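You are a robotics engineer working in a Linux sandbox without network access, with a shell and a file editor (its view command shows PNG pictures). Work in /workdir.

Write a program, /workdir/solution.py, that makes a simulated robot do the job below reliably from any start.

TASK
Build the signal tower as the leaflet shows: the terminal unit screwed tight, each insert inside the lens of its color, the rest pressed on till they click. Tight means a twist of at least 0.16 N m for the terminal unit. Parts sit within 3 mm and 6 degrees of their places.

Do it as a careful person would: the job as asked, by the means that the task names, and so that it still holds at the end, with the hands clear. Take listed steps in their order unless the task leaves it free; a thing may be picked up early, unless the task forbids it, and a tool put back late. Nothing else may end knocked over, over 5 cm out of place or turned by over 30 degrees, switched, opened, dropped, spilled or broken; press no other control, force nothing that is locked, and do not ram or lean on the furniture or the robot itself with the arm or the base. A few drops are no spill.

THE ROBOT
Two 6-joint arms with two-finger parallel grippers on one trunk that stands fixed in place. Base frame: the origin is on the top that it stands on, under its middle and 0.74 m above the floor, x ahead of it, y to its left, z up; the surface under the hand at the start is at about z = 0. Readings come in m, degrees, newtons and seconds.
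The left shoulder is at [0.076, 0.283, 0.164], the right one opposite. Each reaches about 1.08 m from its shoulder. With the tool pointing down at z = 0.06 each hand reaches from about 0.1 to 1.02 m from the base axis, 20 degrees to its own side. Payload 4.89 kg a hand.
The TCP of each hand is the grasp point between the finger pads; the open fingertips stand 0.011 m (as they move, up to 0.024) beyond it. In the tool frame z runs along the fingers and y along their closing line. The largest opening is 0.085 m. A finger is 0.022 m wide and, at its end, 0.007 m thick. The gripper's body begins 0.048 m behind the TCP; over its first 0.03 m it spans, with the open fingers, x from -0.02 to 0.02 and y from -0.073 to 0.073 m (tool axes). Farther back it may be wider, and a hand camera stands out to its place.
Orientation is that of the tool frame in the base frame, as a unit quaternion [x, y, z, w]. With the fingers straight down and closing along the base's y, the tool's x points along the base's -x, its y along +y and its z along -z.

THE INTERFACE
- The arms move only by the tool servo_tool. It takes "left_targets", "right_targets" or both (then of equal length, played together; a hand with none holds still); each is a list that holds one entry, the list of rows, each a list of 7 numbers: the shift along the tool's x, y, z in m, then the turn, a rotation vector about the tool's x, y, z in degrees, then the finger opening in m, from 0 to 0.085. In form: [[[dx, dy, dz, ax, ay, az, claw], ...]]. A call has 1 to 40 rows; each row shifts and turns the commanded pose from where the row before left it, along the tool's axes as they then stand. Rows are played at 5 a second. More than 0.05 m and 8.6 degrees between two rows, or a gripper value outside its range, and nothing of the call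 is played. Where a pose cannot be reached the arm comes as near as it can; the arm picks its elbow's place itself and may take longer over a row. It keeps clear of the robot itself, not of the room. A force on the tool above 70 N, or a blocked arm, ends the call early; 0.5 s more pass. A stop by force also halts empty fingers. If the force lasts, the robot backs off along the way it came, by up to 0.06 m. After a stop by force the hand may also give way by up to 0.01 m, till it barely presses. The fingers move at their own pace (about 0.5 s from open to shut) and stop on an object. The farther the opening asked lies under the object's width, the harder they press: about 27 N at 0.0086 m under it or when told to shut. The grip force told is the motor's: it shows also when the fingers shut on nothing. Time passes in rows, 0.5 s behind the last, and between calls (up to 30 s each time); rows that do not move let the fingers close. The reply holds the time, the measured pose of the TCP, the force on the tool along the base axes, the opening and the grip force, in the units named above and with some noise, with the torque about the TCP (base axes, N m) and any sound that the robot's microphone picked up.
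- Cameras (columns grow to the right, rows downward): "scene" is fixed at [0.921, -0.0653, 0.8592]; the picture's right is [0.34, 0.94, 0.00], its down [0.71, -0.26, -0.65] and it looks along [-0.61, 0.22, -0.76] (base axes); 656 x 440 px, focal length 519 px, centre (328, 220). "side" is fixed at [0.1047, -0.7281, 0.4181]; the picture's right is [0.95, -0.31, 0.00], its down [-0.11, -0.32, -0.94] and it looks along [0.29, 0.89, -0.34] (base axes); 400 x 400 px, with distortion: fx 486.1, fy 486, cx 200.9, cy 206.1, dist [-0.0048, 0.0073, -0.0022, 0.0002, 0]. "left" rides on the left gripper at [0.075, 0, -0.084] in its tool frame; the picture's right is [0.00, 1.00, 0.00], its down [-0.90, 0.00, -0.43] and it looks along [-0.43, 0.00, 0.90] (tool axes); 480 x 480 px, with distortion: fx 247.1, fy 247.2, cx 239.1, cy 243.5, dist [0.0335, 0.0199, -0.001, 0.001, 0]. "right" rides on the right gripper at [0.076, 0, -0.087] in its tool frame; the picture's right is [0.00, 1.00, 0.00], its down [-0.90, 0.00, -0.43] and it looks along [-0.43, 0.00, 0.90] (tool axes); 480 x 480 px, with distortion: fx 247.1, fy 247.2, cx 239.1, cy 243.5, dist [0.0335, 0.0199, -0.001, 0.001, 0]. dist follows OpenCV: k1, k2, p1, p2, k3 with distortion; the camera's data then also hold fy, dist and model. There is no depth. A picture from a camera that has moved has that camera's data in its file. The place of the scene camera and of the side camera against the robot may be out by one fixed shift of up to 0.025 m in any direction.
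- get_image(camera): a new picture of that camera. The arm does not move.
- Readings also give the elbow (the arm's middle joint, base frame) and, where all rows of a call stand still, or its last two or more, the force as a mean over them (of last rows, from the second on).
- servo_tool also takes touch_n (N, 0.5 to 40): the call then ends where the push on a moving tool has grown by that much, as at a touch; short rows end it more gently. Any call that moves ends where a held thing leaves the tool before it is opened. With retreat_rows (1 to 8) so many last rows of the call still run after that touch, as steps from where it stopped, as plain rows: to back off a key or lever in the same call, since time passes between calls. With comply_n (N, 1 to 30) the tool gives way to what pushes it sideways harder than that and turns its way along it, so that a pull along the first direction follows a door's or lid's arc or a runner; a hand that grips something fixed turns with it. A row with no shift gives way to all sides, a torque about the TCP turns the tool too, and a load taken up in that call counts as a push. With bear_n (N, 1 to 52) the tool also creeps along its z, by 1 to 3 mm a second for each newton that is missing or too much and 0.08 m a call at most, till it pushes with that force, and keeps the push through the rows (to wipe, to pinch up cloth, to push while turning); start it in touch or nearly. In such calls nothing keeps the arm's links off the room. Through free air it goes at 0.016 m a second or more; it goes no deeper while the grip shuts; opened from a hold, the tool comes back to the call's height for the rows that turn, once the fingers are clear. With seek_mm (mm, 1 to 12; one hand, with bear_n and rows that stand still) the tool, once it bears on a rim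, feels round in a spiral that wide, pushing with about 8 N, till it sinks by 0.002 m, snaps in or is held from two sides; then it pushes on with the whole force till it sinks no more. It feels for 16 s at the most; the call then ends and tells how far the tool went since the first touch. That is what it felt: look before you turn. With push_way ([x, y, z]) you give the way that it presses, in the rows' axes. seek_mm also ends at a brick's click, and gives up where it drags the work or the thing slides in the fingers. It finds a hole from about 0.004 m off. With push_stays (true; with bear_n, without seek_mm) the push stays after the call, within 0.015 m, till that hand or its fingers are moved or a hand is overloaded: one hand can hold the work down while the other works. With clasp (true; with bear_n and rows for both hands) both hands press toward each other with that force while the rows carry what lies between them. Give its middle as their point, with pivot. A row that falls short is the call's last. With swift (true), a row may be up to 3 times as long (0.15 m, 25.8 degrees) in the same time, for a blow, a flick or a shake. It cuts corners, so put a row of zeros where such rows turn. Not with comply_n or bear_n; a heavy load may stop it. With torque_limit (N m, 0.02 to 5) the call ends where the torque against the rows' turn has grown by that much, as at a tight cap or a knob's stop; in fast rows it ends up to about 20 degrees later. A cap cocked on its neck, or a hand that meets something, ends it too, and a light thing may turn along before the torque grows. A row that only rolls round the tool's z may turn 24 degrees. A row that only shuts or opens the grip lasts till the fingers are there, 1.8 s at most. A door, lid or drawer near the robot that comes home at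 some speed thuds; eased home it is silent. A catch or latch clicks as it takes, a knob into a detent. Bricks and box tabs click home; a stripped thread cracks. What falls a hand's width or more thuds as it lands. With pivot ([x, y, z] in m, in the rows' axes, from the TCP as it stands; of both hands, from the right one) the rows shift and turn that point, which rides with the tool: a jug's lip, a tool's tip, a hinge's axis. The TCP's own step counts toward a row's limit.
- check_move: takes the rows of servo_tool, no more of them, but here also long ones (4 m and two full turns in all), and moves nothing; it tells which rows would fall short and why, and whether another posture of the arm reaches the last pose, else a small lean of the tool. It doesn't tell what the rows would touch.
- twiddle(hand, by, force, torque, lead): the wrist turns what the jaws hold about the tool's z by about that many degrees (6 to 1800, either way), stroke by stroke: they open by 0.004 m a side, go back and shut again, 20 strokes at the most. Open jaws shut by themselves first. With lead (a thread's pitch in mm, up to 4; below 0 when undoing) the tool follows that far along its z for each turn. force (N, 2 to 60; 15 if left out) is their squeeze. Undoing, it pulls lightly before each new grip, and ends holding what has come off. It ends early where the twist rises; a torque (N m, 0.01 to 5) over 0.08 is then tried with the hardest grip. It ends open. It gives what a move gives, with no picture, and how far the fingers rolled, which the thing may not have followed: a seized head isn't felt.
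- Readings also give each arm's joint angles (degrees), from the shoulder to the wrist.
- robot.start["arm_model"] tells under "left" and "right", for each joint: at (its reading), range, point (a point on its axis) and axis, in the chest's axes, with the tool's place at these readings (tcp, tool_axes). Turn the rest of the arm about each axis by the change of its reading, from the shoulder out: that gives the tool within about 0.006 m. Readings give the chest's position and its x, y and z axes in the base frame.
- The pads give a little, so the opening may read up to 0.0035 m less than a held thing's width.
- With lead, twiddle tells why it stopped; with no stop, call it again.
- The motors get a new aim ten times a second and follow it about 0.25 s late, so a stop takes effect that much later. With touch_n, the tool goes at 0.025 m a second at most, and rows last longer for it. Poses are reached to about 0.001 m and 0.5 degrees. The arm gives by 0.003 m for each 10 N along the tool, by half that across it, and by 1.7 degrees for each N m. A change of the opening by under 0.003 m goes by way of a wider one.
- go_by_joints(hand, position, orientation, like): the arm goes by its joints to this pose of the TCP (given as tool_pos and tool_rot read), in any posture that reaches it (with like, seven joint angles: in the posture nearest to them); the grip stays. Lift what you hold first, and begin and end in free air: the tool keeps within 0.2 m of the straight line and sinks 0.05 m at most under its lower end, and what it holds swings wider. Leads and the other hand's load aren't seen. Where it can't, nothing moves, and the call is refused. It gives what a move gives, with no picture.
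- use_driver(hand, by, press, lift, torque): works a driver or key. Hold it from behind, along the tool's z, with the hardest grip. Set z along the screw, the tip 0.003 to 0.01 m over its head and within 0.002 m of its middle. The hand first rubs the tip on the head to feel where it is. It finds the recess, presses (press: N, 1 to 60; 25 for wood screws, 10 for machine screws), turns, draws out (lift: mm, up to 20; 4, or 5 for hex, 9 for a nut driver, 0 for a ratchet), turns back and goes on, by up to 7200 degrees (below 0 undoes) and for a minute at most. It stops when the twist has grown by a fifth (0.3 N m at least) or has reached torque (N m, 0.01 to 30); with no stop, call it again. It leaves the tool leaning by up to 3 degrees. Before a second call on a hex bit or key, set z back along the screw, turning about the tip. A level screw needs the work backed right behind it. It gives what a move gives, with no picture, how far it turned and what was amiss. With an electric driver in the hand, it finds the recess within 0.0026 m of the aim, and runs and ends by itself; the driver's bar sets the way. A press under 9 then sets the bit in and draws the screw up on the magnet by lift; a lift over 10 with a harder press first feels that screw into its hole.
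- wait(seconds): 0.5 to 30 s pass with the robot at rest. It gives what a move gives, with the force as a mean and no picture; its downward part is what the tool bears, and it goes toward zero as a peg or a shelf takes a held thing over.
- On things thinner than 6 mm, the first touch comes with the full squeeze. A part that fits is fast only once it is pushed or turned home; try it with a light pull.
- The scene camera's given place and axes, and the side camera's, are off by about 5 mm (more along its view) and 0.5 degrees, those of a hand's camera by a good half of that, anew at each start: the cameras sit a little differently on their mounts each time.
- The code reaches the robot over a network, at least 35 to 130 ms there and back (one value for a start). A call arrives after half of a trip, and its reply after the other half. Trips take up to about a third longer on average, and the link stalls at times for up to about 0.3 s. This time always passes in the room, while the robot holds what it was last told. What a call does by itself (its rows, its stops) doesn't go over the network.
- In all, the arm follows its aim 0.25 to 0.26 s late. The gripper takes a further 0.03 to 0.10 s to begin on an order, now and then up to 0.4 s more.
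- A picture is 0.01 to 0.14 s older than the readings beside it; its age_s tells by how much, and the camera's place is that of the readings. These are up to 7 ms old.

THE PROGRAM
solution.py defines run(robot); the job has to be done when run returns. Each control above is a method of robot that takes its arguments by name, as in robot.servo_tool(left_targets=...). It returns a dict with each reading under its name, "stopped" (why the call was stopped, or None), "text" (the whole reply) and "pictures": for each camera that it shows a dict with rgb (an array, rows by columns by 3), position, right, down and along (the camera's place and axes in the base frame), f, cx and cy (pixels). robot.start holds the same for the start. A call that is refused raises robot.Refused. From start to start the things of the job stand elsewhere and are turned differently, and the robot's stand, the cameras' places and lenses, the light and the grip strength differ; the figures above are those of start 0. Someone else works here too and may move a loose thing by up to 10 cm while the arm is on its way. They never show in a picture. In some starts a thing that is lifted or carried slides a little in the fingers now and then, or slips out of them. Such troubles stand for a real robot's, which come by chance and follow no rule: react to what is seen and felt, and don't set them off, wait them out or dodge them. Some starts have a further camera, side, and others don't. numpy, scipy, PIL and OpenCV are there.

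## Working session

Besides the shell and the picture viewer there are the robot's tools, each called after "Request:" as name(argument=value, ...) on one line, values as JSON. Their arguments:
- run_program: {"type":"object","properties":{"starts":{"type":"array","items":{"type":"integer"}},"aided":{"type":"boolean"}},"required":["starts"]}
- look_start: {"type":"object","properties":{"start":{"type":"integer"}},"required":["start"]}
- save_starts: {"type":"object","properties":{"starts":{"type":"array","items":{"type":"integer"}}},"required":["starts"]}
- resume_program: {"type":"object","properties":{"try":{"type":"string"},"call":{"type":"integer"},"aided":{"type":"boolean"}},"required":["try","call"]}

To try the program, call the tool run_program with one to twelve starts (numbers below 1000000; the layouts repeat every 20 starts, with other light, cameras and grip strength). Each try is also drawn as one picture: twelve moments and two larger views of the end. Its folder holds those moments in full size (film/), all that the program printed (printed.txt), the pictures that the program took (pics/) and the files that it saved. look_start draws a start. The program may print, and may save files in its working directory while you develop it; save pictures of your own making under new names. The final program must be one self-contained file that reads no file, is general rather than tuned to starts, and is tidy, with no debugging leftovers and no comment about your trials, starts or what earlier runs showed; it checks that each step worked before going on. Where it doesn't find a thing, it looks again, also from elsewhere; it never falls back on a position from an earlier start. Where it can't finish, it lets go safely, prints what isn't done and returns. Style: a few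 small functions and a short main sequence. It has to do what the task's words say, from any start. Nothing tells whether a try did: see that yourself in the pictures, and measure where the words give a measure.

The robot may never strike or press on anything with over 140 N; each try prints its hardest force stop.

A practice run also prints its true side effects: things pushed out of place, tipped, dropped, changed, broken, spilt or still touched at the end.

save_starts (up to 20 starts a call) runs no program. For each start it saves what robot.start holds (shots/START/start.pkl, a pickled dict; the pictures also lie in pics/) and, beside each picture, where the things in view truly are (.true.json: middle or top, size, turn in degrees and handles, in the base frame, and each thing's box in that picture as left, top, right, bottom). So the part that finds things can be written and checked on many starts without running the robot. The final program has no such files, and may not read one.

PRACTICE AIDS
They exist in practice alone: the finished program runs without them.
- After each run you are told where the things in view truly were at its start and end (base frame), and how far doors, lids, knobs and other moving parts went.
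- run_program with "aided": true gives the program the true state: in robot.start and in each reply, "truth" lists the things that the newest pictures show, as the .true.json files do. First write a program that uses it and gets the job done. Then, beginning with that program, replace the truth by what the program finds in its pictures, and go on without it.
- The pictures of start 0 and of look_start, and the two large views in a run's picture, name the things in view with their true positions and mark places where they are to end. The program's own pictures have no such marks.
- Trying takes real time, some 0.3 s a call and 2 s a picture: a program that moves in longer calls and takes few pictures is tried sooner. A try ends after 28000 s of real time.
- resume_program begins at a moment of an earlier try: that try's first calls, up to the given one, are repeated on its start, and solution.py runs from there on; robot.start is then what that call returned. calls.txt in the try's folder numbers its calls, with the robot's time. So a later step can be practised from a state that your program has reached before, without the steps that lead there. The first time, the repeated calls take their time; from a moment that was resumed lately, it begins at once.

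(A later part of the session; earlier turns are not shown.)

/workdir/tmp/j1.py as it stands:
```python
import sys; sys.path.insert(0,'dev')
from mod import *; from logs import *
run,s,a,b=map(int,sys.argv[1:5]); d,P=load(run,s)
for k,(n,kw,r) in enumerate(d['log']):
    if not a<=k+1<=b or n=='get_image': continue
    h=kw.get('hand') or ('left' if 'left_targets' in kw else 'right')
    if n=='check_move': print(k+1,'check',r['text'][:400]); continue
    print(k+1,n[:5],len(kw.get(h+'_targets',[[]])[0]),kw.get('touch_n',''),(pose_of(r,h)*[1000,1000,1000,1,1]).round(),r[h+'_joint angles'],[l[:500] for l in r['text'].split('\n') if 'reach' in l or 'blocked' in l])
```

```bash
cd /workdir; python3 tmp/j1.py 28 103 272 316 | cut -c1-330 | head -44
```

```text
272 check every row is in reach
273 servo 40  [120. 300. 221.  75.  45.] [59.1, -29.6, 0.0, 132.2, 67.3, 120.7, 144.0] []
274 servo 4  [119. 299. 106.  75.  45.] [58.8, -20.8, 0.0, 146.1, 91.0, 120.4, 143.5] []
276 servo 1  [119. 299. 106.  75.  44.] [58.8, -21.0, 0.0, 146.2, 91.1, 120.4, 143.4] []
277 servo 1  [123. 299.  81.  75.  45.] [58.6, -16.1, 0.0, 148.4, 97.5, 121.1, 143.4] []
278 servo 11 5 [124. 300.  78.  75.  45.] [58.4, -15.8, 0.0, 149.0, 98.7, 121.2, 143.0] ["left hand out of reach, approached as far as the arm can: row 2 (row 2: the arm would meet the robot's body; short by 0.005 m and 0.0 degrees)"]
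279 servo 3  [124. 300.  78.  75.  45.] [58.4, -15.9, 0.0, 149.0, 98.7, 121.2, 143.0] ["left hand out of reach, approached as far as the arm can: row 1 (row 1: the arm would meet the robot's body; short by 0.018 m and 0.0 degrees)"]
280 servo 7 10 [131. 302.  80.  75.  45.] [56.7, -16.5, 0.0, 149.1, 99.0, 122.2, 141.4] []
281 servo 4  [131. 302. 155.  75.  45.] [56.8, -26.4, 0.0, 141.0, 81.2, 122.1, 141.4] []
282 check every row is in reach
283 servo 9  [133. 304. 104. 135.  45.] [24.5, -15.5, 0.0, 141.6, 82.5, 104.1, 165.5] []
285 servo 1  [132. 304. 104. 135.  45.] [24.6, -15.5, 0.0, 141.6, 82.6, 104.1, 165.5] []
286 servo 1  [130. 304.  82. 135.  45.] [24.9, -13.1, 0.0, 144.0, 87.6, 103.9, 165.8] []
287 servo 11 5 [133. 305.  27. 135.  45.] [24.7, -3.0, 0.0, 148.2, 102.2, 104.3, 165.2] []
288 servo 1  [130. 305.  28. 135.  45.] [24.9, -3.5, 0.0, 148.4, 101.9, 104.2, 165.4] []
290 servo 1  [131. 305.  28. 135.  45.] [24.9, -3.3, 0.0, 148.3, 101.7, 104.2, 165.3] []
291 servo 7 15 [130. 305.  35. 135.  44.] [24.6, -5.6, 0.0, 148.1, 100.0, 104.0, 165.0] []
292 servo 1  [131. 306.  35. 135.  45.] [24.4, -5.1, 0.0, 148.0, 99.8, 104.2, 164.9] []
293 servo 4  [131. 307. 112. 135.  45.] [24.5, -17.7, 0.0, 141.2, 80.6, 104.4, 165.2] []
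294 servo 8  [130. 306. 135. 135.  45.] [24.6, -20.0, 0.0, 138.8, 75.7, 104.4, 165.4] ["left hand out of reach, approached as far as the arm can: row 2 (row 2: the arm would meet the robot's body; short by 0.021 m and 0.0 degrees)"]
295 servo 7 10 [140. 310. 139. 135.  45.] [22.9, -19.6, 0.0, 138.0, 75.6, 105.5, 164.2] []
296 servo 4  [141. 309. 214. 135.  45.] [23.3, -24.4, 0.0, 128.9, 61.7, 105.3, 164.4] []
297 check every row is in reach
298 servo 7  [197. 221. 295. 123.   0.] [21.7, -42.2, 0.0, 123.6, 81.0, 90.0, 144.3] []
300 check left hand would fall short: row 12 (row 12: the arm would meet the robot's body; short by 0.058 m and 0.0 degrees; no clear posture reaches the last pose from here; it does with the tool turned by [5.0, 9.0, 11.0] degrees about the base axes)
301 check every row is in reach
302 servo 10  [116. 298. 102.  75.  45.] [60.0, -19.8, 0.0, 146.2, 91.4, 120.1, 144.5] []
304 servo 1  [116. 298. 102.  75.  45.] [60.0, -19.8, 0.0, 146.2, 91.5, 120.1, 144.4] []
305 servo 1  [118. 300.  81.  75.  45.] [59.2, -16.3, 0.0, 148.5, 97.1, 120.5, 143.9] []
306 servo 11 5 [119. 300.  75.  75.  45.] [59.1, -15.5, 0.0, 149.2, 98.9, 120.5, 143.7] ["left hand out of reach, approached as far as the arm can: row 2 (row 2: the arm would meet the robot's body; short by 0.004 m and 0.0 degrees)"]
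307 servo 2  [119. 298.  27.  75.  45.] [59.2, -4.8, 0.0, 152.6, 112.6, 120.2, 144.4] []
309 servo 1  [118. 298.  28.  75.  45.] [59.2, -4.8, 0.0, 152.6, 112.5, 120.2, 144.2] []
310 servo 7 15 [119. 299.  37.  75.  45.] [59.1, -7.6, 0.0, 152.2, 110.0, 120.4, 144.3] []
311 servo 3  [119. 299.  37.  75.  45.] [59.2, -7.6, 0.0, 152.2, 110.0, 120.4, 144.3] ["left hand out of reach, approached as far as the arm can: row 1 (row 1: the arm would meet the robot's body; short by 0.025 m and 0.0 degrees)"]
312 servo 7 10 [122. 300.  37.  75.  45.] [58.6, -7.6, 0.0, 152.3, 110.3, 120.7, 143.8] []
313 servo 3  [122. 300.  37.  75.  45.] [58.6, -7.6, 0.0, 152.3, 110.3, 120.7, 143.8] ["left hand out of reach, approached as far as the arm can: row 1 (row 1: the arm would meet the robot's body; short by 0.025 m and 0.0 degrees)"]
314 servo 7 10 [122. 300.  37.  75.  45.] [58.6, -7.6, 0.0, 152.3, 110.3, 120.7, 143.8] []
315 servo 3  [122. 300.  37.  75.  45.] [58.6, -7.6, 0.0, 152.3, 110.3, 120.7, 143.8] ["left hand out of reach, approached as far as the arm can: row 1 (row 1: the arm would meet the robot's body; short by 0.025 m and 0.0 degrees)"]
316 servo 7 10 [122. 300.  37.  75.  45.] [58.6, -7.6, 0.0, 152.3, 110.3, 120.7, 143.8] []
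```

```bash
cd /workdir && sed -n '/PUT ON red insert/,/PUT ON buzzer/p' runs/028_start105/detail.txt | grep -v CHECK | cut -c1-210 | head -40; echo; sed -n '/\[23[0-9] /,/\[242 /p' runs/028_start102/detail.txt | cut -c1-210 | head -12; echo; sed -n '/\[13[0-9] /,/\[142 /p' runs/028_start104/detail.txt | cut -c1-210 | head -12
```

```text
[201 t=443] === PUT ON red insert  right
[201 t=443] hover red insert  right
[209 t=462]   hover -> left [  0.232    0.4261   0.0363  30.     -30.    ]
[210 t=462]   fine g red insert [224.7, 419.6, 15.5] yaw 0 lean -180.0 err [0.7, 0.6, -0.5] moved [0.1, -2.2, 0.0, 0.0, 0.0] q 0.14
[213 t=467] servo_tool {'touch_n': 5} [232.5, 423.7, 35.6] F [-0.4, -0.1, 1.7] w 0.0428 []
[217 t=471] servo_tool {'touch_n': 15} [231.4, 424.2, 48.6] F [0.5, -0.6, 0.4] w 0.0189 []
[222 t=481] servo_tool {'touch_n': 3} [212.9, -9.5, 211.5] F [0.5, 0.1, 0.4] w 0.0189 []
[223 t=486] servo_tool {'touch_n': 7} [212.4, -9.4, 191.0] F [-0.8, 0.4, 0.7] w 0.0189 ['stopped in row 24 (left hand): TOUCH']
[224 t=488] top red insert  left
[229 t=496] servo_tool {'touch_n': 7} [210.6, -1.0, 209.2] F [0.0, 0.4, 0.5] w 0.0002 ['stopped in row 13 (left hand): TOUCH']
[231 t=499] === PUT ON red lens  left
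[231 t=499] hover red lens  left
[233 t=503]   hover -> left [  0.2835  -0.1462   0.0357 300.       0.    ]
[234 t=503]   fine g red lens [283.0, -141.7, 25.5] yaw 0 lean -180.0 err [-1.0, 4.3, -0.5] moved [-0.5, 4.6, 0.0, 0.0, 0.0] q -0.73
[237 t=508] servo_tool {'touch_n': 5} [284.7, -145.4, 35.8] F [0.1, 0.7, 0.1] w 0.077 []
[241 t=512] servo_tool {'touch_n': 15} [284.8, -145.6, 45.9] F [0.8, -0.1, -1.4] w 0.0529 []
[246 t=521] servo_tool {'touch_n': 3} [211.6, -1.4, 215.7] F [0.5, 0.2, -0.2] w 0.0529 []
[247 t=526] servo_tool {'touch_n': 3} [211.8, -0.6, 195.2] F [-0.8, 0.1, 0.2] w 0.0529 ['stopped in row 21 (left hand): TOUCH']
[248 t=527] top red lens  left
[253 t=535] servo_tool {'touch_n': 20} [209.6, 0.6, 229.4] F [0.5, -0.4, 0.7] w 0.0002 ['heard: snap', 'stopped in row 14 (left hand): TOUCH']
[256 t=537] STACK red lens seen [ 1.  -0.3] q 0.81 (1.0,-0.8,180|0) [0, 0, 0, 0]
[256 t=537] === PUT ON buzzer  left

[231 t=489] servo_tool {'touch_n': 5} [162.9, -230.3, 35.7] F [0.1, -0.4, -0.5] w 0.0771 []
[235 t=493] servo_tool {'touch_n': 15} [162.6, -229.4, 46.9] F [0.7, -0.2, -1.2] w 0.0536 []
[236 t=494]     TRACK slide red lens [ 0.5 -0.4  9.9  0.7] -> [-0.2  0.  32.   1.7] tcp [ 162. -230.  122.] 
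[240 t=501] servo_tool {'touch_n': 3} [260.3, -49.3, 216.8] F [0.7, 0.3, -0.1] w 0.053 ['stopped in row 12 (left hand): TOUCH']
[240 t=501] >>> the red lens does not go into its place; trying again
[241 t=502] SETDOWN red lens left
[245 t=509] servo_tool {'touch_n': 3} [388.3, -183.0, 58.1] F [-1.1, 0.0, 1.1] w 0.053 ['stopped in row 11 (left hand): TOUCH']
[247 t=511] === PUT ON red lens  left
[247 t=511] hover red lens  left
[249 t=514]   hover -> left [  0.388   -0.184    0.0357 315.       0.    ]
[250 t=514]   fine g red lens [384.2, -179.8, 25.5] yaw 300 lean -180.0 err [-1.8, 4.2, -0.5] moved [-3.8, 4.2, 0.0, 0.0, 0.0] q -0.76
[253 t=518] servo_tool {'touch_n': 5} [385.5, -183.7, 35.1] F [0.8, 0.7, 0.3] w 0.0771 []

[131 t=321] servo_tool {'touch_n': 5} [299.2, -298.8, 37.4] F [0.4, 0.1, 0.4] w 0.0769 []
[135 t=326] servo_tool {'touch_n': 15} [300.0, -299.8, 46.7] F [-0.3, 0.0, -0.2] w 0.0533 []
[136 t=327]     TRACK slide green lens [-0.  -0.2  9.7 -0.3] -> [ 0.5 -0.7 34.4  1.7] tcp [ 299. -299.  123.] 
[140 t=334] servo_tool {'touch_n': 3} [309.2, -49.6, 131.3] F [0.5, 0.8, -1.2] w 0.0528 ['stopped in row 11 (right hand): TOUCH']
[140 t=334] >>> the green lens does not go into its place; trying again
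[141 t=335] SETDOWN green lens right
[143 t=339]     TRACK slide green lens [ 0.5 -0.7 34.4  1.7] -> [ 0.1  0.7 40.2  6.7] tcp [268. 130. 110.] 
[145 t=342] servo_tool {'touch_n': 3} [268.0, 126.9, 68.9] F [0.3, -0.3, 0.0] w 0.0472 ['stopped in row 6 (right hand): TOUCH']
[147 t=344] === PUT ON green lens  right
[147 t=344] hover green lens  right
[149 t=348]   hover -> right [ 0.268   0.128   0.0357 60.      0.    ]
[150 t=348]   fine g green lens [261.1, 125.4, 25.5] yaw 60 lean -180.0 err [-2.9, -3.6, -0.5] moved [-6.9, -2.6, 0.0, 0.0, 0.0] q -0.73
```

```bash
cd /workdir && wc -l src/*.py && cat src/a_things.py src/c_body.py src/e_arms.py
```

```text
  158 src/a_things.py
  180 src/b_vision.py
   93 src/c_body.py
  100 src/d_bench.py
  192 src/e_arms.py
  374 src/f_task.py
 1097 total
"""Builds the signal tower of the leaflet: terminal unit, three inserts with their lenses, buzzer, cap.

Things are found by drawing their shapes into the pictures of the hand cameras and moving them till
the colors agree. A pose is (x, y, z, yaw, lean) in m and degrees, of a thing's middle or of a TCP.
"""
import collections
import copy
import itertools

import cv2
import numpy as np
from scipy import ndimage, optimize
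from scipy.spatial.transform import Rotation

# ---------------------------------------------------------------- the things

NOTHING, DARK, LIGHT, PLAIN, WHITE, RED, AMBER, GREEN, ANY = range(9)
ANGLES = np.linspace(0, 2 * np.pi, 24, endpoint=False)
CIRCLE = np.c_[np.cos(ANGLES), np.sin(ANGLES), 0 * ANGLES]
SQUARE = np.sign(CIRCLE + [1e-6, 1e-6, 0])
SCREWS = np.array([[x, y, 9.0] for x in (-33, 33) for y in (-33, 33)])
SLIDE, SPIN = [[0.004, 0, 0, 0, 0], [0, 0.004, 0, 0, 0]], [0, 0, 0, 10, 0]


def cos(degrees):
    return np.cos(np.radians(degrees))


def sin(degrees):
    return np.sin(np.radians(degrees))


def wrap(degrees):
    return (degrees + 180) % 360 - 180


def frame(pose):
    """Axes of a pose; with a positive lean the top leans against the direction of the yaw."""
    (c, a), (s, b) = cos(pose.T[3:]), sin(pose.T[3:])
    return np.array([[c * a, s * a, b], [-s, c, 0 * c], [-c * b, -s * b, a]]).T


def turned(*profile, at=(0, 0)):
    """Convex pieces (corners, color) of a round body; profile: (height, radius, color from there on) in mm."""
    rings = [(CIRCLE * radius + [*at, z]) / 1000 for z, radius, _ in profile]
    return [(np.r_[low, high], step[2]) for low, high, step in zip(rings, rings[1:], profile)]


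def slab(half_x, half_y, height, color, ridge=None):
    """The convex piece of a box in mm, or of a wedge with its ridge at this x."""
    foot = SQUARE * [half_x, half_y, 0]
    top = foot + [0, 0, height] if ridge is None else foot * [0, 1, 0] + [ridge, 0, height]
    return [(np.r_[foot, top] / 1000, color)]


class Thing:
    """A shape of convex pieces, listed from the bottom up, and its pose once it is found."""

    def __init__(self, name, pieces):
        corners = np.array([piece[0] for piece in pieces])
        self.name, self.colors, self.pose = name, [piece[1] for piece in pieces], None
        self.radius, _, self.height = corners.max((0, 1))
        self.corners = corners - [0, 0, self.height / 2]
        self.levels = np.maximum.accumulate(self.corners[:, :, 2].mean(1)) + 1e-6 * np.arange(len(pieces))


class Fixture(Thing):
    """A thing that stays where it is; steps: the boxes (x, half x, half y, top) in mm that it fills."""
    postures = [(yaw, 0) for yaw in range(-45, 46, 15)]

    def __init__(self, name, pieces, steps):
        super().__init__(name, pieces)
        self.steps = np.array(steps) / 1000

    def resting(self, x, y, yaw, lean, support):
        return np.array([x, y, self.height / 2, yaw, lean])

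    def freedom(self, pose):
        return [*np.multiply(SLIDE, self.radius / 0.02), SPIN]

    def blocks(self):
        x, y, _, yaw, _ = self.pose
        return [(x + at * cos(yaw), y + at * sin(yaw), yaw, half_x, half_y, 0, top) for at, half_x, half_y, top in self.steps]


class Part(Thing):
    """A part of the tower; low: how near to its foot the pads may come, rise: what it adds to the tower."""
    postures = [(0, 0), (0, 180)] + [(yaw, 90) for yaw in range(0, 360, 30)]

    def __init__(self, name, pieces, low, rise, clicks):
        super().__init__(name, pieces)
        self.low, self.rise, self.clicks = low, rise, clicks
        self.entry = 0.004 if clicks else 0.006 if rise else 0  # how far over its seat it rests when laid on
        self.gape = 2 * self.radius + 0.024  # the opening with which the fingers come to it
        self.misses = []  # the grasps that failed since it was last held

    def resting(self, x, y, yaw, lean, support):
        """Its pose where it stands, lies or leans on a surface."""
        return np.array([x, y, support + abs(cos(lean)) * self.height / 2 + abs(sin(lean)) * self.radius, yaw, lean])

    def floor(self):
        """The height of what it rests on."""
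        x, y, z, yaw, lean = self.pose
        return z - self.resting(x, y, yaw, lean, 0)[2]

    def tipped(self, by):
        """Its pose on the same spot with this much more lean."""
        x, y, _, yaw, lean = self.pose
        return self.resting(x, y, yaw, wrap(lean + by), self.floor())

    def freedom(self, pose):
        return [*SLIDE, SPIN] if pose[4] % 180 else SLIDE

    def blocks(self):
        x, y, z, yaw, lean = self.pose
        top = 2 * z - self.floor()
        if abs(sin(lean)) > 0.9:
            return [(x, y, yaw, self.height / 2 + abs(cos(lean)) * self.radius, self.radius, 0, top)]
        return [(x, y, yaw, abs(sin(lean)) * self.height / 2, 0, self.radius, top)]


def socket(z):
    """The black spigot of a module, with the gold contact in its socket."""
    return turned((z, 20.5, DARK), (z + 7, 20.5, DARK)) + turned((z + 1, 4.5, AMBER), (z + 1, 4.5, AMBER))


def insert(name, color):
    shape = turned((0, 6, PLAIN), (7.5, 6, color), (7.5, 9.5, color), (28.5, 9.5, color), (31, 7, color))
    return Part(name + ' insert', shape, low=0.010, rise=0, clicks=False)


def lens(name, color):
    shape = turned((0, 26.5, color), (36, 26.5, DARK), (44, 26.5, DARK)) + socket(44)
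    return Part(name + ' lens', shape, low=0.015, rise=0.044, clicks=True)


def kit():
    """The parts in the leaflet's order."""
    terminal = turned((0, 26.5, DARK), (36, 26.5, DARK)) + socket(36)
    buzzer = turned((0, 26.5, PLAIN), (30, 26.5, LIGHT), (30, 26.5, DARK)) + socket(30)[:1]
    cap = turned((0, 20.5, PLAIN), (0, 20.5, WHITE), (0, 26.5, PLAIN), (15.5, 26.5, WHITE), (20, 12, WHITE))
    return [Part('terminal unit', terminal, low=0.007, rise=0.036, clicks=False),
            insert('green', GREEN), lens('green', GREEN), insert('amber', AMBER), lens('amber', AMBER),
            insert('red', RED), lens('red', RED),
            Part('buzzer', buzzer, low=0.005, rise=0.030, clicks=True),
            Part('top cap', cap, low=0.003, rise=0.020, clicks=True)]


def fixtures():
    """The leaflet on its stand, the base plate with its post, and the lamp stand."""
    screws = [turned((8.1, 5.4, DARK), (9.5, 4.5, DARK), at=screw[:2])[0] for screw in SCREWS]
    post = turned((8, 13, PLAIN), (30, 13, PLAIN)) + turned((30, 10, PLAIN), (44, 10, PLAIN))
    stairs = [(7.5 * k, 100 - 7.5 * k, 213, 27 * (k + 1)) for k in range(10)]
    return (Fixture('leaflet', slab(96, 210, 265, ANY, ridge=50), stairs),
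            Fixture('base plate', slab(45, 45, 8, LIGHT) + screws + post, [(0, 45, 45, 8), (0, 12, 12, 44)]),
            Fixture('lamp stand', slab(22.5, 80, 12, LIGHT), [(0, 23, 80, 12)]))


# ---------------------------------------------------------------- the robot's body

SHOULDERS = {'left': np.array([0.06, 0.42, 0.164]), 'right': np.array([0.06, -0.42, 0.164])}
UPPER_ARM, FOREARM, WRIST_SIDE, WRIST_LINK, HAND = 0.425, 0.392, 0.134, 0.1, 0.242
DOWN = np.diag([-1.0, 1.0, -1.0])
UP = np.array([0.0, 0.0, 1.0])


def rod(start, end, radius, count):
    """Balls (x, y, z, radius) from one point to another."""
    centres = np.linspace(start, end, count, axis=-2)
    return np.concatenate([centres, np.full(centres.shape[:-1] + (1,), radius)], -1)


TRUNK = np.r_[rod([0, 0, 0.01], [0, 0, 0.09], 0.054, 4), rod([-0.02, 0, 0.13], [-0.07, 0, 0.73], 0.035, 18)]
FEET = {hand: rod(shoulder * [1, 1, 0], shoulder, 0.08, 4) for hand, shoulder in SHOULDERS.items()}


def fingertip(opening):
    """How far the fingertips stand beyond the TCP."""
    return np.interp(opening, [0.02, 0.055, 0.07, 0.085], [0.024, 0.0205, 0.017, 0.011])


def hand_balls(opening):
    """Balls in the tool's frame that fill the pads (the first 20), the knuckles, the palm and the camera."""
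    tip, y = fingertip(opening), opening / 2
    pads = [rod([x, s * (y + 0.003), tip - 0.005], [x, s * (y + 0.007), tip - 0.04], 0.0058, 5)
            for x in (-0.0055, 0.0055) for s in (-1, 1)]
    knuckles = [rod([0, s * (y + 0.011), tip - 0.055], [0, s * 0.046, -0.08], 0.021, 3) for s in (-1, 1)]
    return np.concatenate(pads + knuckles + [rod([0, 0, -0.085], [0, 0, -0.2], 0.04, 5),
                                             rod([-0.033, 0, -0.1], [0.081, 0, -0.1], 0.027, 3)])


def heading(hand, wrist):
    """The direction in degrees of the plane in which the arm bends."""
    x, y = (wrist - SHOULDERS[hand])[..., :2].T
    side = np.sign(SHOULDERS[hand][1])
    return np.degrees(np.arctan2(y, x) + side * np.arcsin(np.minimum(1, WRIST_SIDE / np.hypot(x, y))))


def body(hand, poses, balls):
    """The balls of the hand and the arm at each of these TCP poses, and whether the joints reach it."""
    shoulder, axes = SHOULDERS[hand], frame(poses) @ DOWN
    wrist = poses[:, :3] - HAND * axes[:, :, 2]
    angle, side = heading(hand, wrist), np.sign(shoulder[1])
    across = np.c_[-sin(angle), cos(angle), 0 * angle]
    link = np.cross(axes[:, :, 2], across)
    bend = np.linalg.norm(link, axis=1)
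    link /= bend[:, None] + 1e-9
    inward = -side * WRIST_SIDE * across
    end = wrist - WRIST_LINK * link - inward
    span = np.linalg.norm(end - shoulder, axis=1, keepdims=True)
    along, aim = (span ** 2 + UPPER_ARM ** 2 - FOREARM ** 2) / (2 * span), (end - shoulder) / span
    elbow = shoulder + along * aim + np.sqrt(np.maximum(0, UPPER_ARM ** 2 - along ** 2)) * np.cross(aim, across)
    reached = ((0.168 < span[:, 0]) & (span[:, 0] < 0.81) & (bend > 0.4) & (abs(angle) < 168)
               & (np.hypot(*(wrist - shoulder)[:, :2].T) > 0.17) & ((axes[:, :, 0] * link).sum(1) < cos(14)))
    tool = np.dstack([poses[:, None, :3] + balls[:, :3] @ axes.transpose(0, 2, 1), np.tile(balls[:, 3], (len(poses), 1))])
    links = [rod(end + inward, wrist, 0.062, 3), rod(end, end + inward, 0.08, 3), rod(elbow, end, 0.07, 7),
             rod(shoulder + inward, elbow + inward, 0.075, 6)]
    return np.concatenate([tool] + links, 1), reached


def distance(balls, blocks):
    """From each ball to the nearest block. A block stands on the bench: (x, y, yaw, half x, half y, rounding, top)."""
    x, y, z, radius = np.moveaxis(balls, -1, 0)
    least = np.inf
    for at_x, at_y, yaw, half_x, half_y, rounding, top in blocks:
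        u = np.maximum(0, abs((x - at_x) * cos(yaw) + (y - at_y) * sin(yaw)) - half_x)
        v = np.maximum(0, abs((y - at_y) * cos(yaw) - (x - at_x) * sin(yaw)) - half_y)
        least = np.minimum(least, np.maximum(0, np.sqrt(u * u + v * v) - rounding) ** 2 + np.maximum(0, z - top) ** 2)
    return np.sqrt(least) - radius


def clearance(hand, poses, balls, blocks):
    """The least distance of hand and arm from the blocks at each pose, and of all but the pads from the bench."""
    balls, reached = body(hand, poses, balls)
    gaps = np.minimum(distance(balls, blocks).min(1), (balls[:, 20:, 2] - balls[:, 20:, 3]).min(1) + 0.01)
    return np.where(reached, gaps, -1)


def sweep(hand, start, goal, per_row=1):
    """Poses from one pose to another that go round the arm's foot, spaced for the rows of a move."""
    ends = np.array([start, goal], float)
    facing = heading(hand, ends[:, :3] - HAND * (frame(ends) @ DOWN)[:, :, 2])
    x, y = (ends[:, :2] - SHOULDERS[hand][:2]).T
    polar = np.c_[np.degrees(np.arctan2(y, x)), np.hypot(x, y), ends[:, 2], facing + wrap(ends[:, 3] - facing), ends[:, 4]]
    change = polar[1] - polar[0]
    length = np.linalg.norm([np.radians(change[0]) * polar[:, 1].max(), change[1], change[2]])
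    rows = int(max(length / 0.04, np.hypot(change[3], change[4]) / 8)) + 1
    bearing, distance, *rest = np.linspace(*polar, rows * per_row + 1)[1:].T
    return np.column_stack([SHOULDERS[hand][:2] + np.c_[distance * cos(bearing), distance * sin(bearing)], *rest])


# ---------------------------------------------------------------- moving

OPEN, HOVER = 0.085, 0.075
OTHER = {'left': 'right', 'right': 'left'}
PARKED = (-0.251, 0.638, 0.38, 145, 0)


def raised(pose, by):
    return pose + [0, 0, by, 0, 0]


def level(pose, z):
    return raised(pose, z - pose[2])


def mirrored(hand, x, y, z, yaw, lean):
    """A pose of the left hand, or its mirror image for the right one."""
    side = np.sign(SHOULDERS[hand][1])
    return np.array([x, side * y, z, side * yaw, lean])


def lean_toward(pose, yaw):
    """The lean of a thing as seen in the upright plane of this yaw."""
    axis = frame(pose)[:, 2]
    return np.degrees(np.arctan2(-axis[0] * cos(yaw) - axis[1] * sin(yaw), axis[2]))


class Arms:
    """The two arms: one works while the other is parked behind."""

    def __init__(self, robot, bench):
        self.robot, self.bench, self.reply = robot, bench, robot.start
        self.hand, self.opening, self.sounds = 'left', OPEN, ''
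        self.mounts = {hand: np.zeros(6) for hand in OTHER}
        self.held = self.offset = self.angle = None  # the held part, its middle in the tool's frame, its lean in there

    def reading(self, name, hand=None):
        return self.reply[f'{hand or self.hand}_{name}']

    def pose(self, hand=None):
        axes = Rotation.from_quat(self.reading('tool_rot', hand)).as_matrix() @ DOWN
        turns = np.arctan2([-axes[0, 1], axes[2, 0]], [axes[1, 1], axes[2, 2]])
        return np.r_[self.reading('tool_pos', hand), np.degrees(turns)]

    def balls(self, hand):
        return body(hand, self.pose(hand)[None], hand_balls(self.reading('width', hand)))[0][0]

    def blocks(self, hand, but=()):
        """Everything that this hand has to keep clear of, once it is the working one."""
        other = OTHER[hand]
        idle = self.balls(other) if hand == self.hand else body(other, mirrored(other, *PARKED)[None], hand_balls(OPEN))[0][0]
        own = np.r_[TRUNK[::2], FEET[other][-1:], idle[29::2]]
        return self.bench.blocks(but=[self.held, *but]) + [(x, y, 0, 0, 0, radius, z + radius) for x, y, z, radius in own]

    def look(self):
        picture = self.robot.get_image(camera=self.hand)['pictures'][self.hand]
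        return View(picture, self.mounts[self.hand], np.concatenate([TRUNK, *FEET.values(), *map(self.balls, OTHER)]))

    def note(self, reply):
        """Takes in the reply to a move and returns why that was stopped, if it was."""
        stopped = reply['stopped'] or ''
        self.sounds += reply.get('heard') or ''
        self.reply = self.robot.wait(seconds=0.5) if 'left the tool' in stopped else reply
        if self.held and self.reading('width') < self.held.radius:
            part, part.pose, self.held = self.held, None, None
            raise Trouble(f'the {part.name} slipped out of the fingers')
        return stopped

    def clicked(self):
        """Whether a catch was heard to take, and not to come undone since."""
        return self.sounds.rfind('snap') > self.sounds.rfind('pop')

    def rows(self, poses):
        """The rows that lead from the measured pose through these poses."""
        places = np.r_[[self.reading('tool_pos')], np.array(poses)[:, :3]]
        turns = Rotation.concatenate([Rotation.from_quat(self.reading('tool_rot')), Rotation.from_matrix(frame(np.array(poses)) @ DOWN)])
        shifts = turns[:-1].inv().apply(np.diff(places, axis=0))
        return np.c_[shifts, (turns[:-1].inv() * turns[1:]).as_rotvec(degrees=True), np.full(len(poses), self.opening)].tolist()

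    def play(self, rows, **options):
        return self.note(self.robot.servo_tool(**{self.hand + '_targets': [rows]}, **options))

    def follow(self, poses):
        for first in range(0, len(poses), 40):
            stopped = self.play(self.rows(poses[first:first + 40]))
            if stopped:
                raise Trouble(f'the {self.hand} arm was stopped: {stopped}')
        if np.linalg.norm((self.pose() - poses[-1])[:3]) > 0.015:
            raise Trouble(f'the {self.hand} arm fell short')

    def straight(self, goal, step):
        change = goal - self.pose()
        change[3] = wrap(change[3])
        count = int(max(np.linalg.norm(change[:3]) / step, np.hypot(*change[3:]) / 6)) + 1
        return np.linspace(goal - change, goal, count + 1)[1:]

    def go(self, goal, step=0.025):
        self.follow(self.straight(goal, step))

    def line_up(self, goal):
        """Comes down on a pose slowly, which is more exact."""
        self.go(raised(goal, 0.008))
        self.go(goal, step=0.0015)
        self.go(goal)

    def rise(self):
        """Lifts the hand clear of what it was at; an arm that has come too near to itself first unfolds a little."""
        if "robot's body" in self.reply['text']:
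            ahead = heading(self.hand, self.pose()[:3])
            self.feel(self.pose() + [0.012 * cos(ahead), 0.012 * sin(ahead), 0.004, 0, 0], 10)
        pose = self.pose()
        self.go(raised(pose, np.clip(0.34 - pose[2], 0, HOVER)))

    def feel(self, goal, force, step=0.002):
        """Goes slowly toward a pose and tells whether it met something with this force on the way."""
        return 'force' in self.play(self.rows(self.straight(goal, step))[:40], touch_n=force)

    def seek(self, force):
        """Feels round for the place under the held part, presses it in, and tells whether it went in."""
        down = -UP @ frame(self.pose()) @ DOWN
        return 'it sank' in self.play([[0] * 6 + [self.opening]] * 2, bear_n=force, seek_mm=4, push_way=down.tolist())

    def grip(self, opening):
        self.opening = opening
        self.play([[0] * 6 + [opening]])

    def load(self):
        """The balls of the hand with what it holds."""
        if not self.held:
            return hand_balls(max(self.opening, self.reading('width')))
        return np.r_[hand_balls(2 * self.held.radius), [[*self.offset, np.hypot(self.held.radius, self.held.height / 2)]]]

    def ways(self, goal):
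        """Lists of corners that may lead to a goal: first plain ones, then ones with a detour."""
        start = self.pose()
        direct = np.r_[[start], sweep(self.hand, start, goal, 10)]
        heights = np.arange(max(start[2], goal[2]), 0.52, 0.04)
        climbs = [level(direct[int(share * len(direct))], start[2]) for share in (0, 0.4, 0.7)]
        yield [[start, goal]] + [[start, at, level(at, z), level(goal, z), goal] for at in climbs for z in heights]
        draw = np.random.default_rng(0).uniform
        detours = draw([0.1, -0.5, 0.12, -180, 0], [0.5, 0.5, 0.48, 180, 0], (150, 5))
        yield [[start, level(start, max(at[2], start[2])), at, level(goal, max(at[2], goal[2])), goal] for at in detours]

    def path(self, corners, per_row=1):
        legs = [sweep(self.hand, a, b, per_row) for a, b in zip(corners, corners[1:]) if abs(a - b).max() > 1e-4]
        return np.concatenate([np.r_[leg, leg[-1:]] for leg in legs] or [corners[-1:]])

    def travel(self, goal, then=()):
        """Goes to a pose by a short, clear way, if from there the arm also reaches the further poses."""
        balls, blocks = self.load(), self.blocks(self.hand)
        for ways in self.ways(goal):
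            costs = []
            for corners in ways:
                poses = self.path(corners, 2)
                gaps = clearance(self.hand, poses, balls, blocks)
                height = poses[:, 2].sum() * (10 if self.held else 1)
                costs.append(len(poses) + height + 100 * (ramp(gaps, 0.025, 0) ** 2).sum() if gaps.min() > 0.001 else np.inf)
            for k in np.argsort(costs)[:min(3, np.isfinite(costs).sum())]:
                poses = self.path(ways[k])
                samples = poses[::-1][::len(poses) // 30 + 1][::-1]
                verdict = self.robot.check_move(**{self.hand + '_targets': [self.rows([*samples, *then])]})['text']
                if 'no clear posture' in verdict:
                    return False
                if 'fall short' not in verdict:
                    self.follow(poses)
                    return True
        return False

    def use(self, hand):
        """Parks the other arm and makes this one the working one."""
        self.opening = OPEN
        if hand != self.hand and not self.travel(mirrored(self.hand, *PARKED)):
            raise Trouble(f'the {self.hand} arm finds no way out of the way')
        self.hand = hand

    def take(self, part):
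        """Notes how a part sits in the hand."""
        tool = self.pose()
        self.held, self.offset = part, (part.pose - tool)[:3] @ frame(tool) @ DOWN * [1, 0, 1]
        self.angle = wrap(lean_toward(part.pose, tool[3]) - tool[4])

    def carrying_to(self, pose):
        """The TCP's pose at which the held part has this pose."""
        tool = pose - [0, 0, 0, 0, self.angle]
        return tool - [*(frame(tool) @ DOWN @ self.offset), 0, 0]

    def release(self, pose):
        """Lets go of the held part, which has been brought to this pose."""
        part, part.pose, self.held = self.held, pose, None
        self.grip(part.gape)
```

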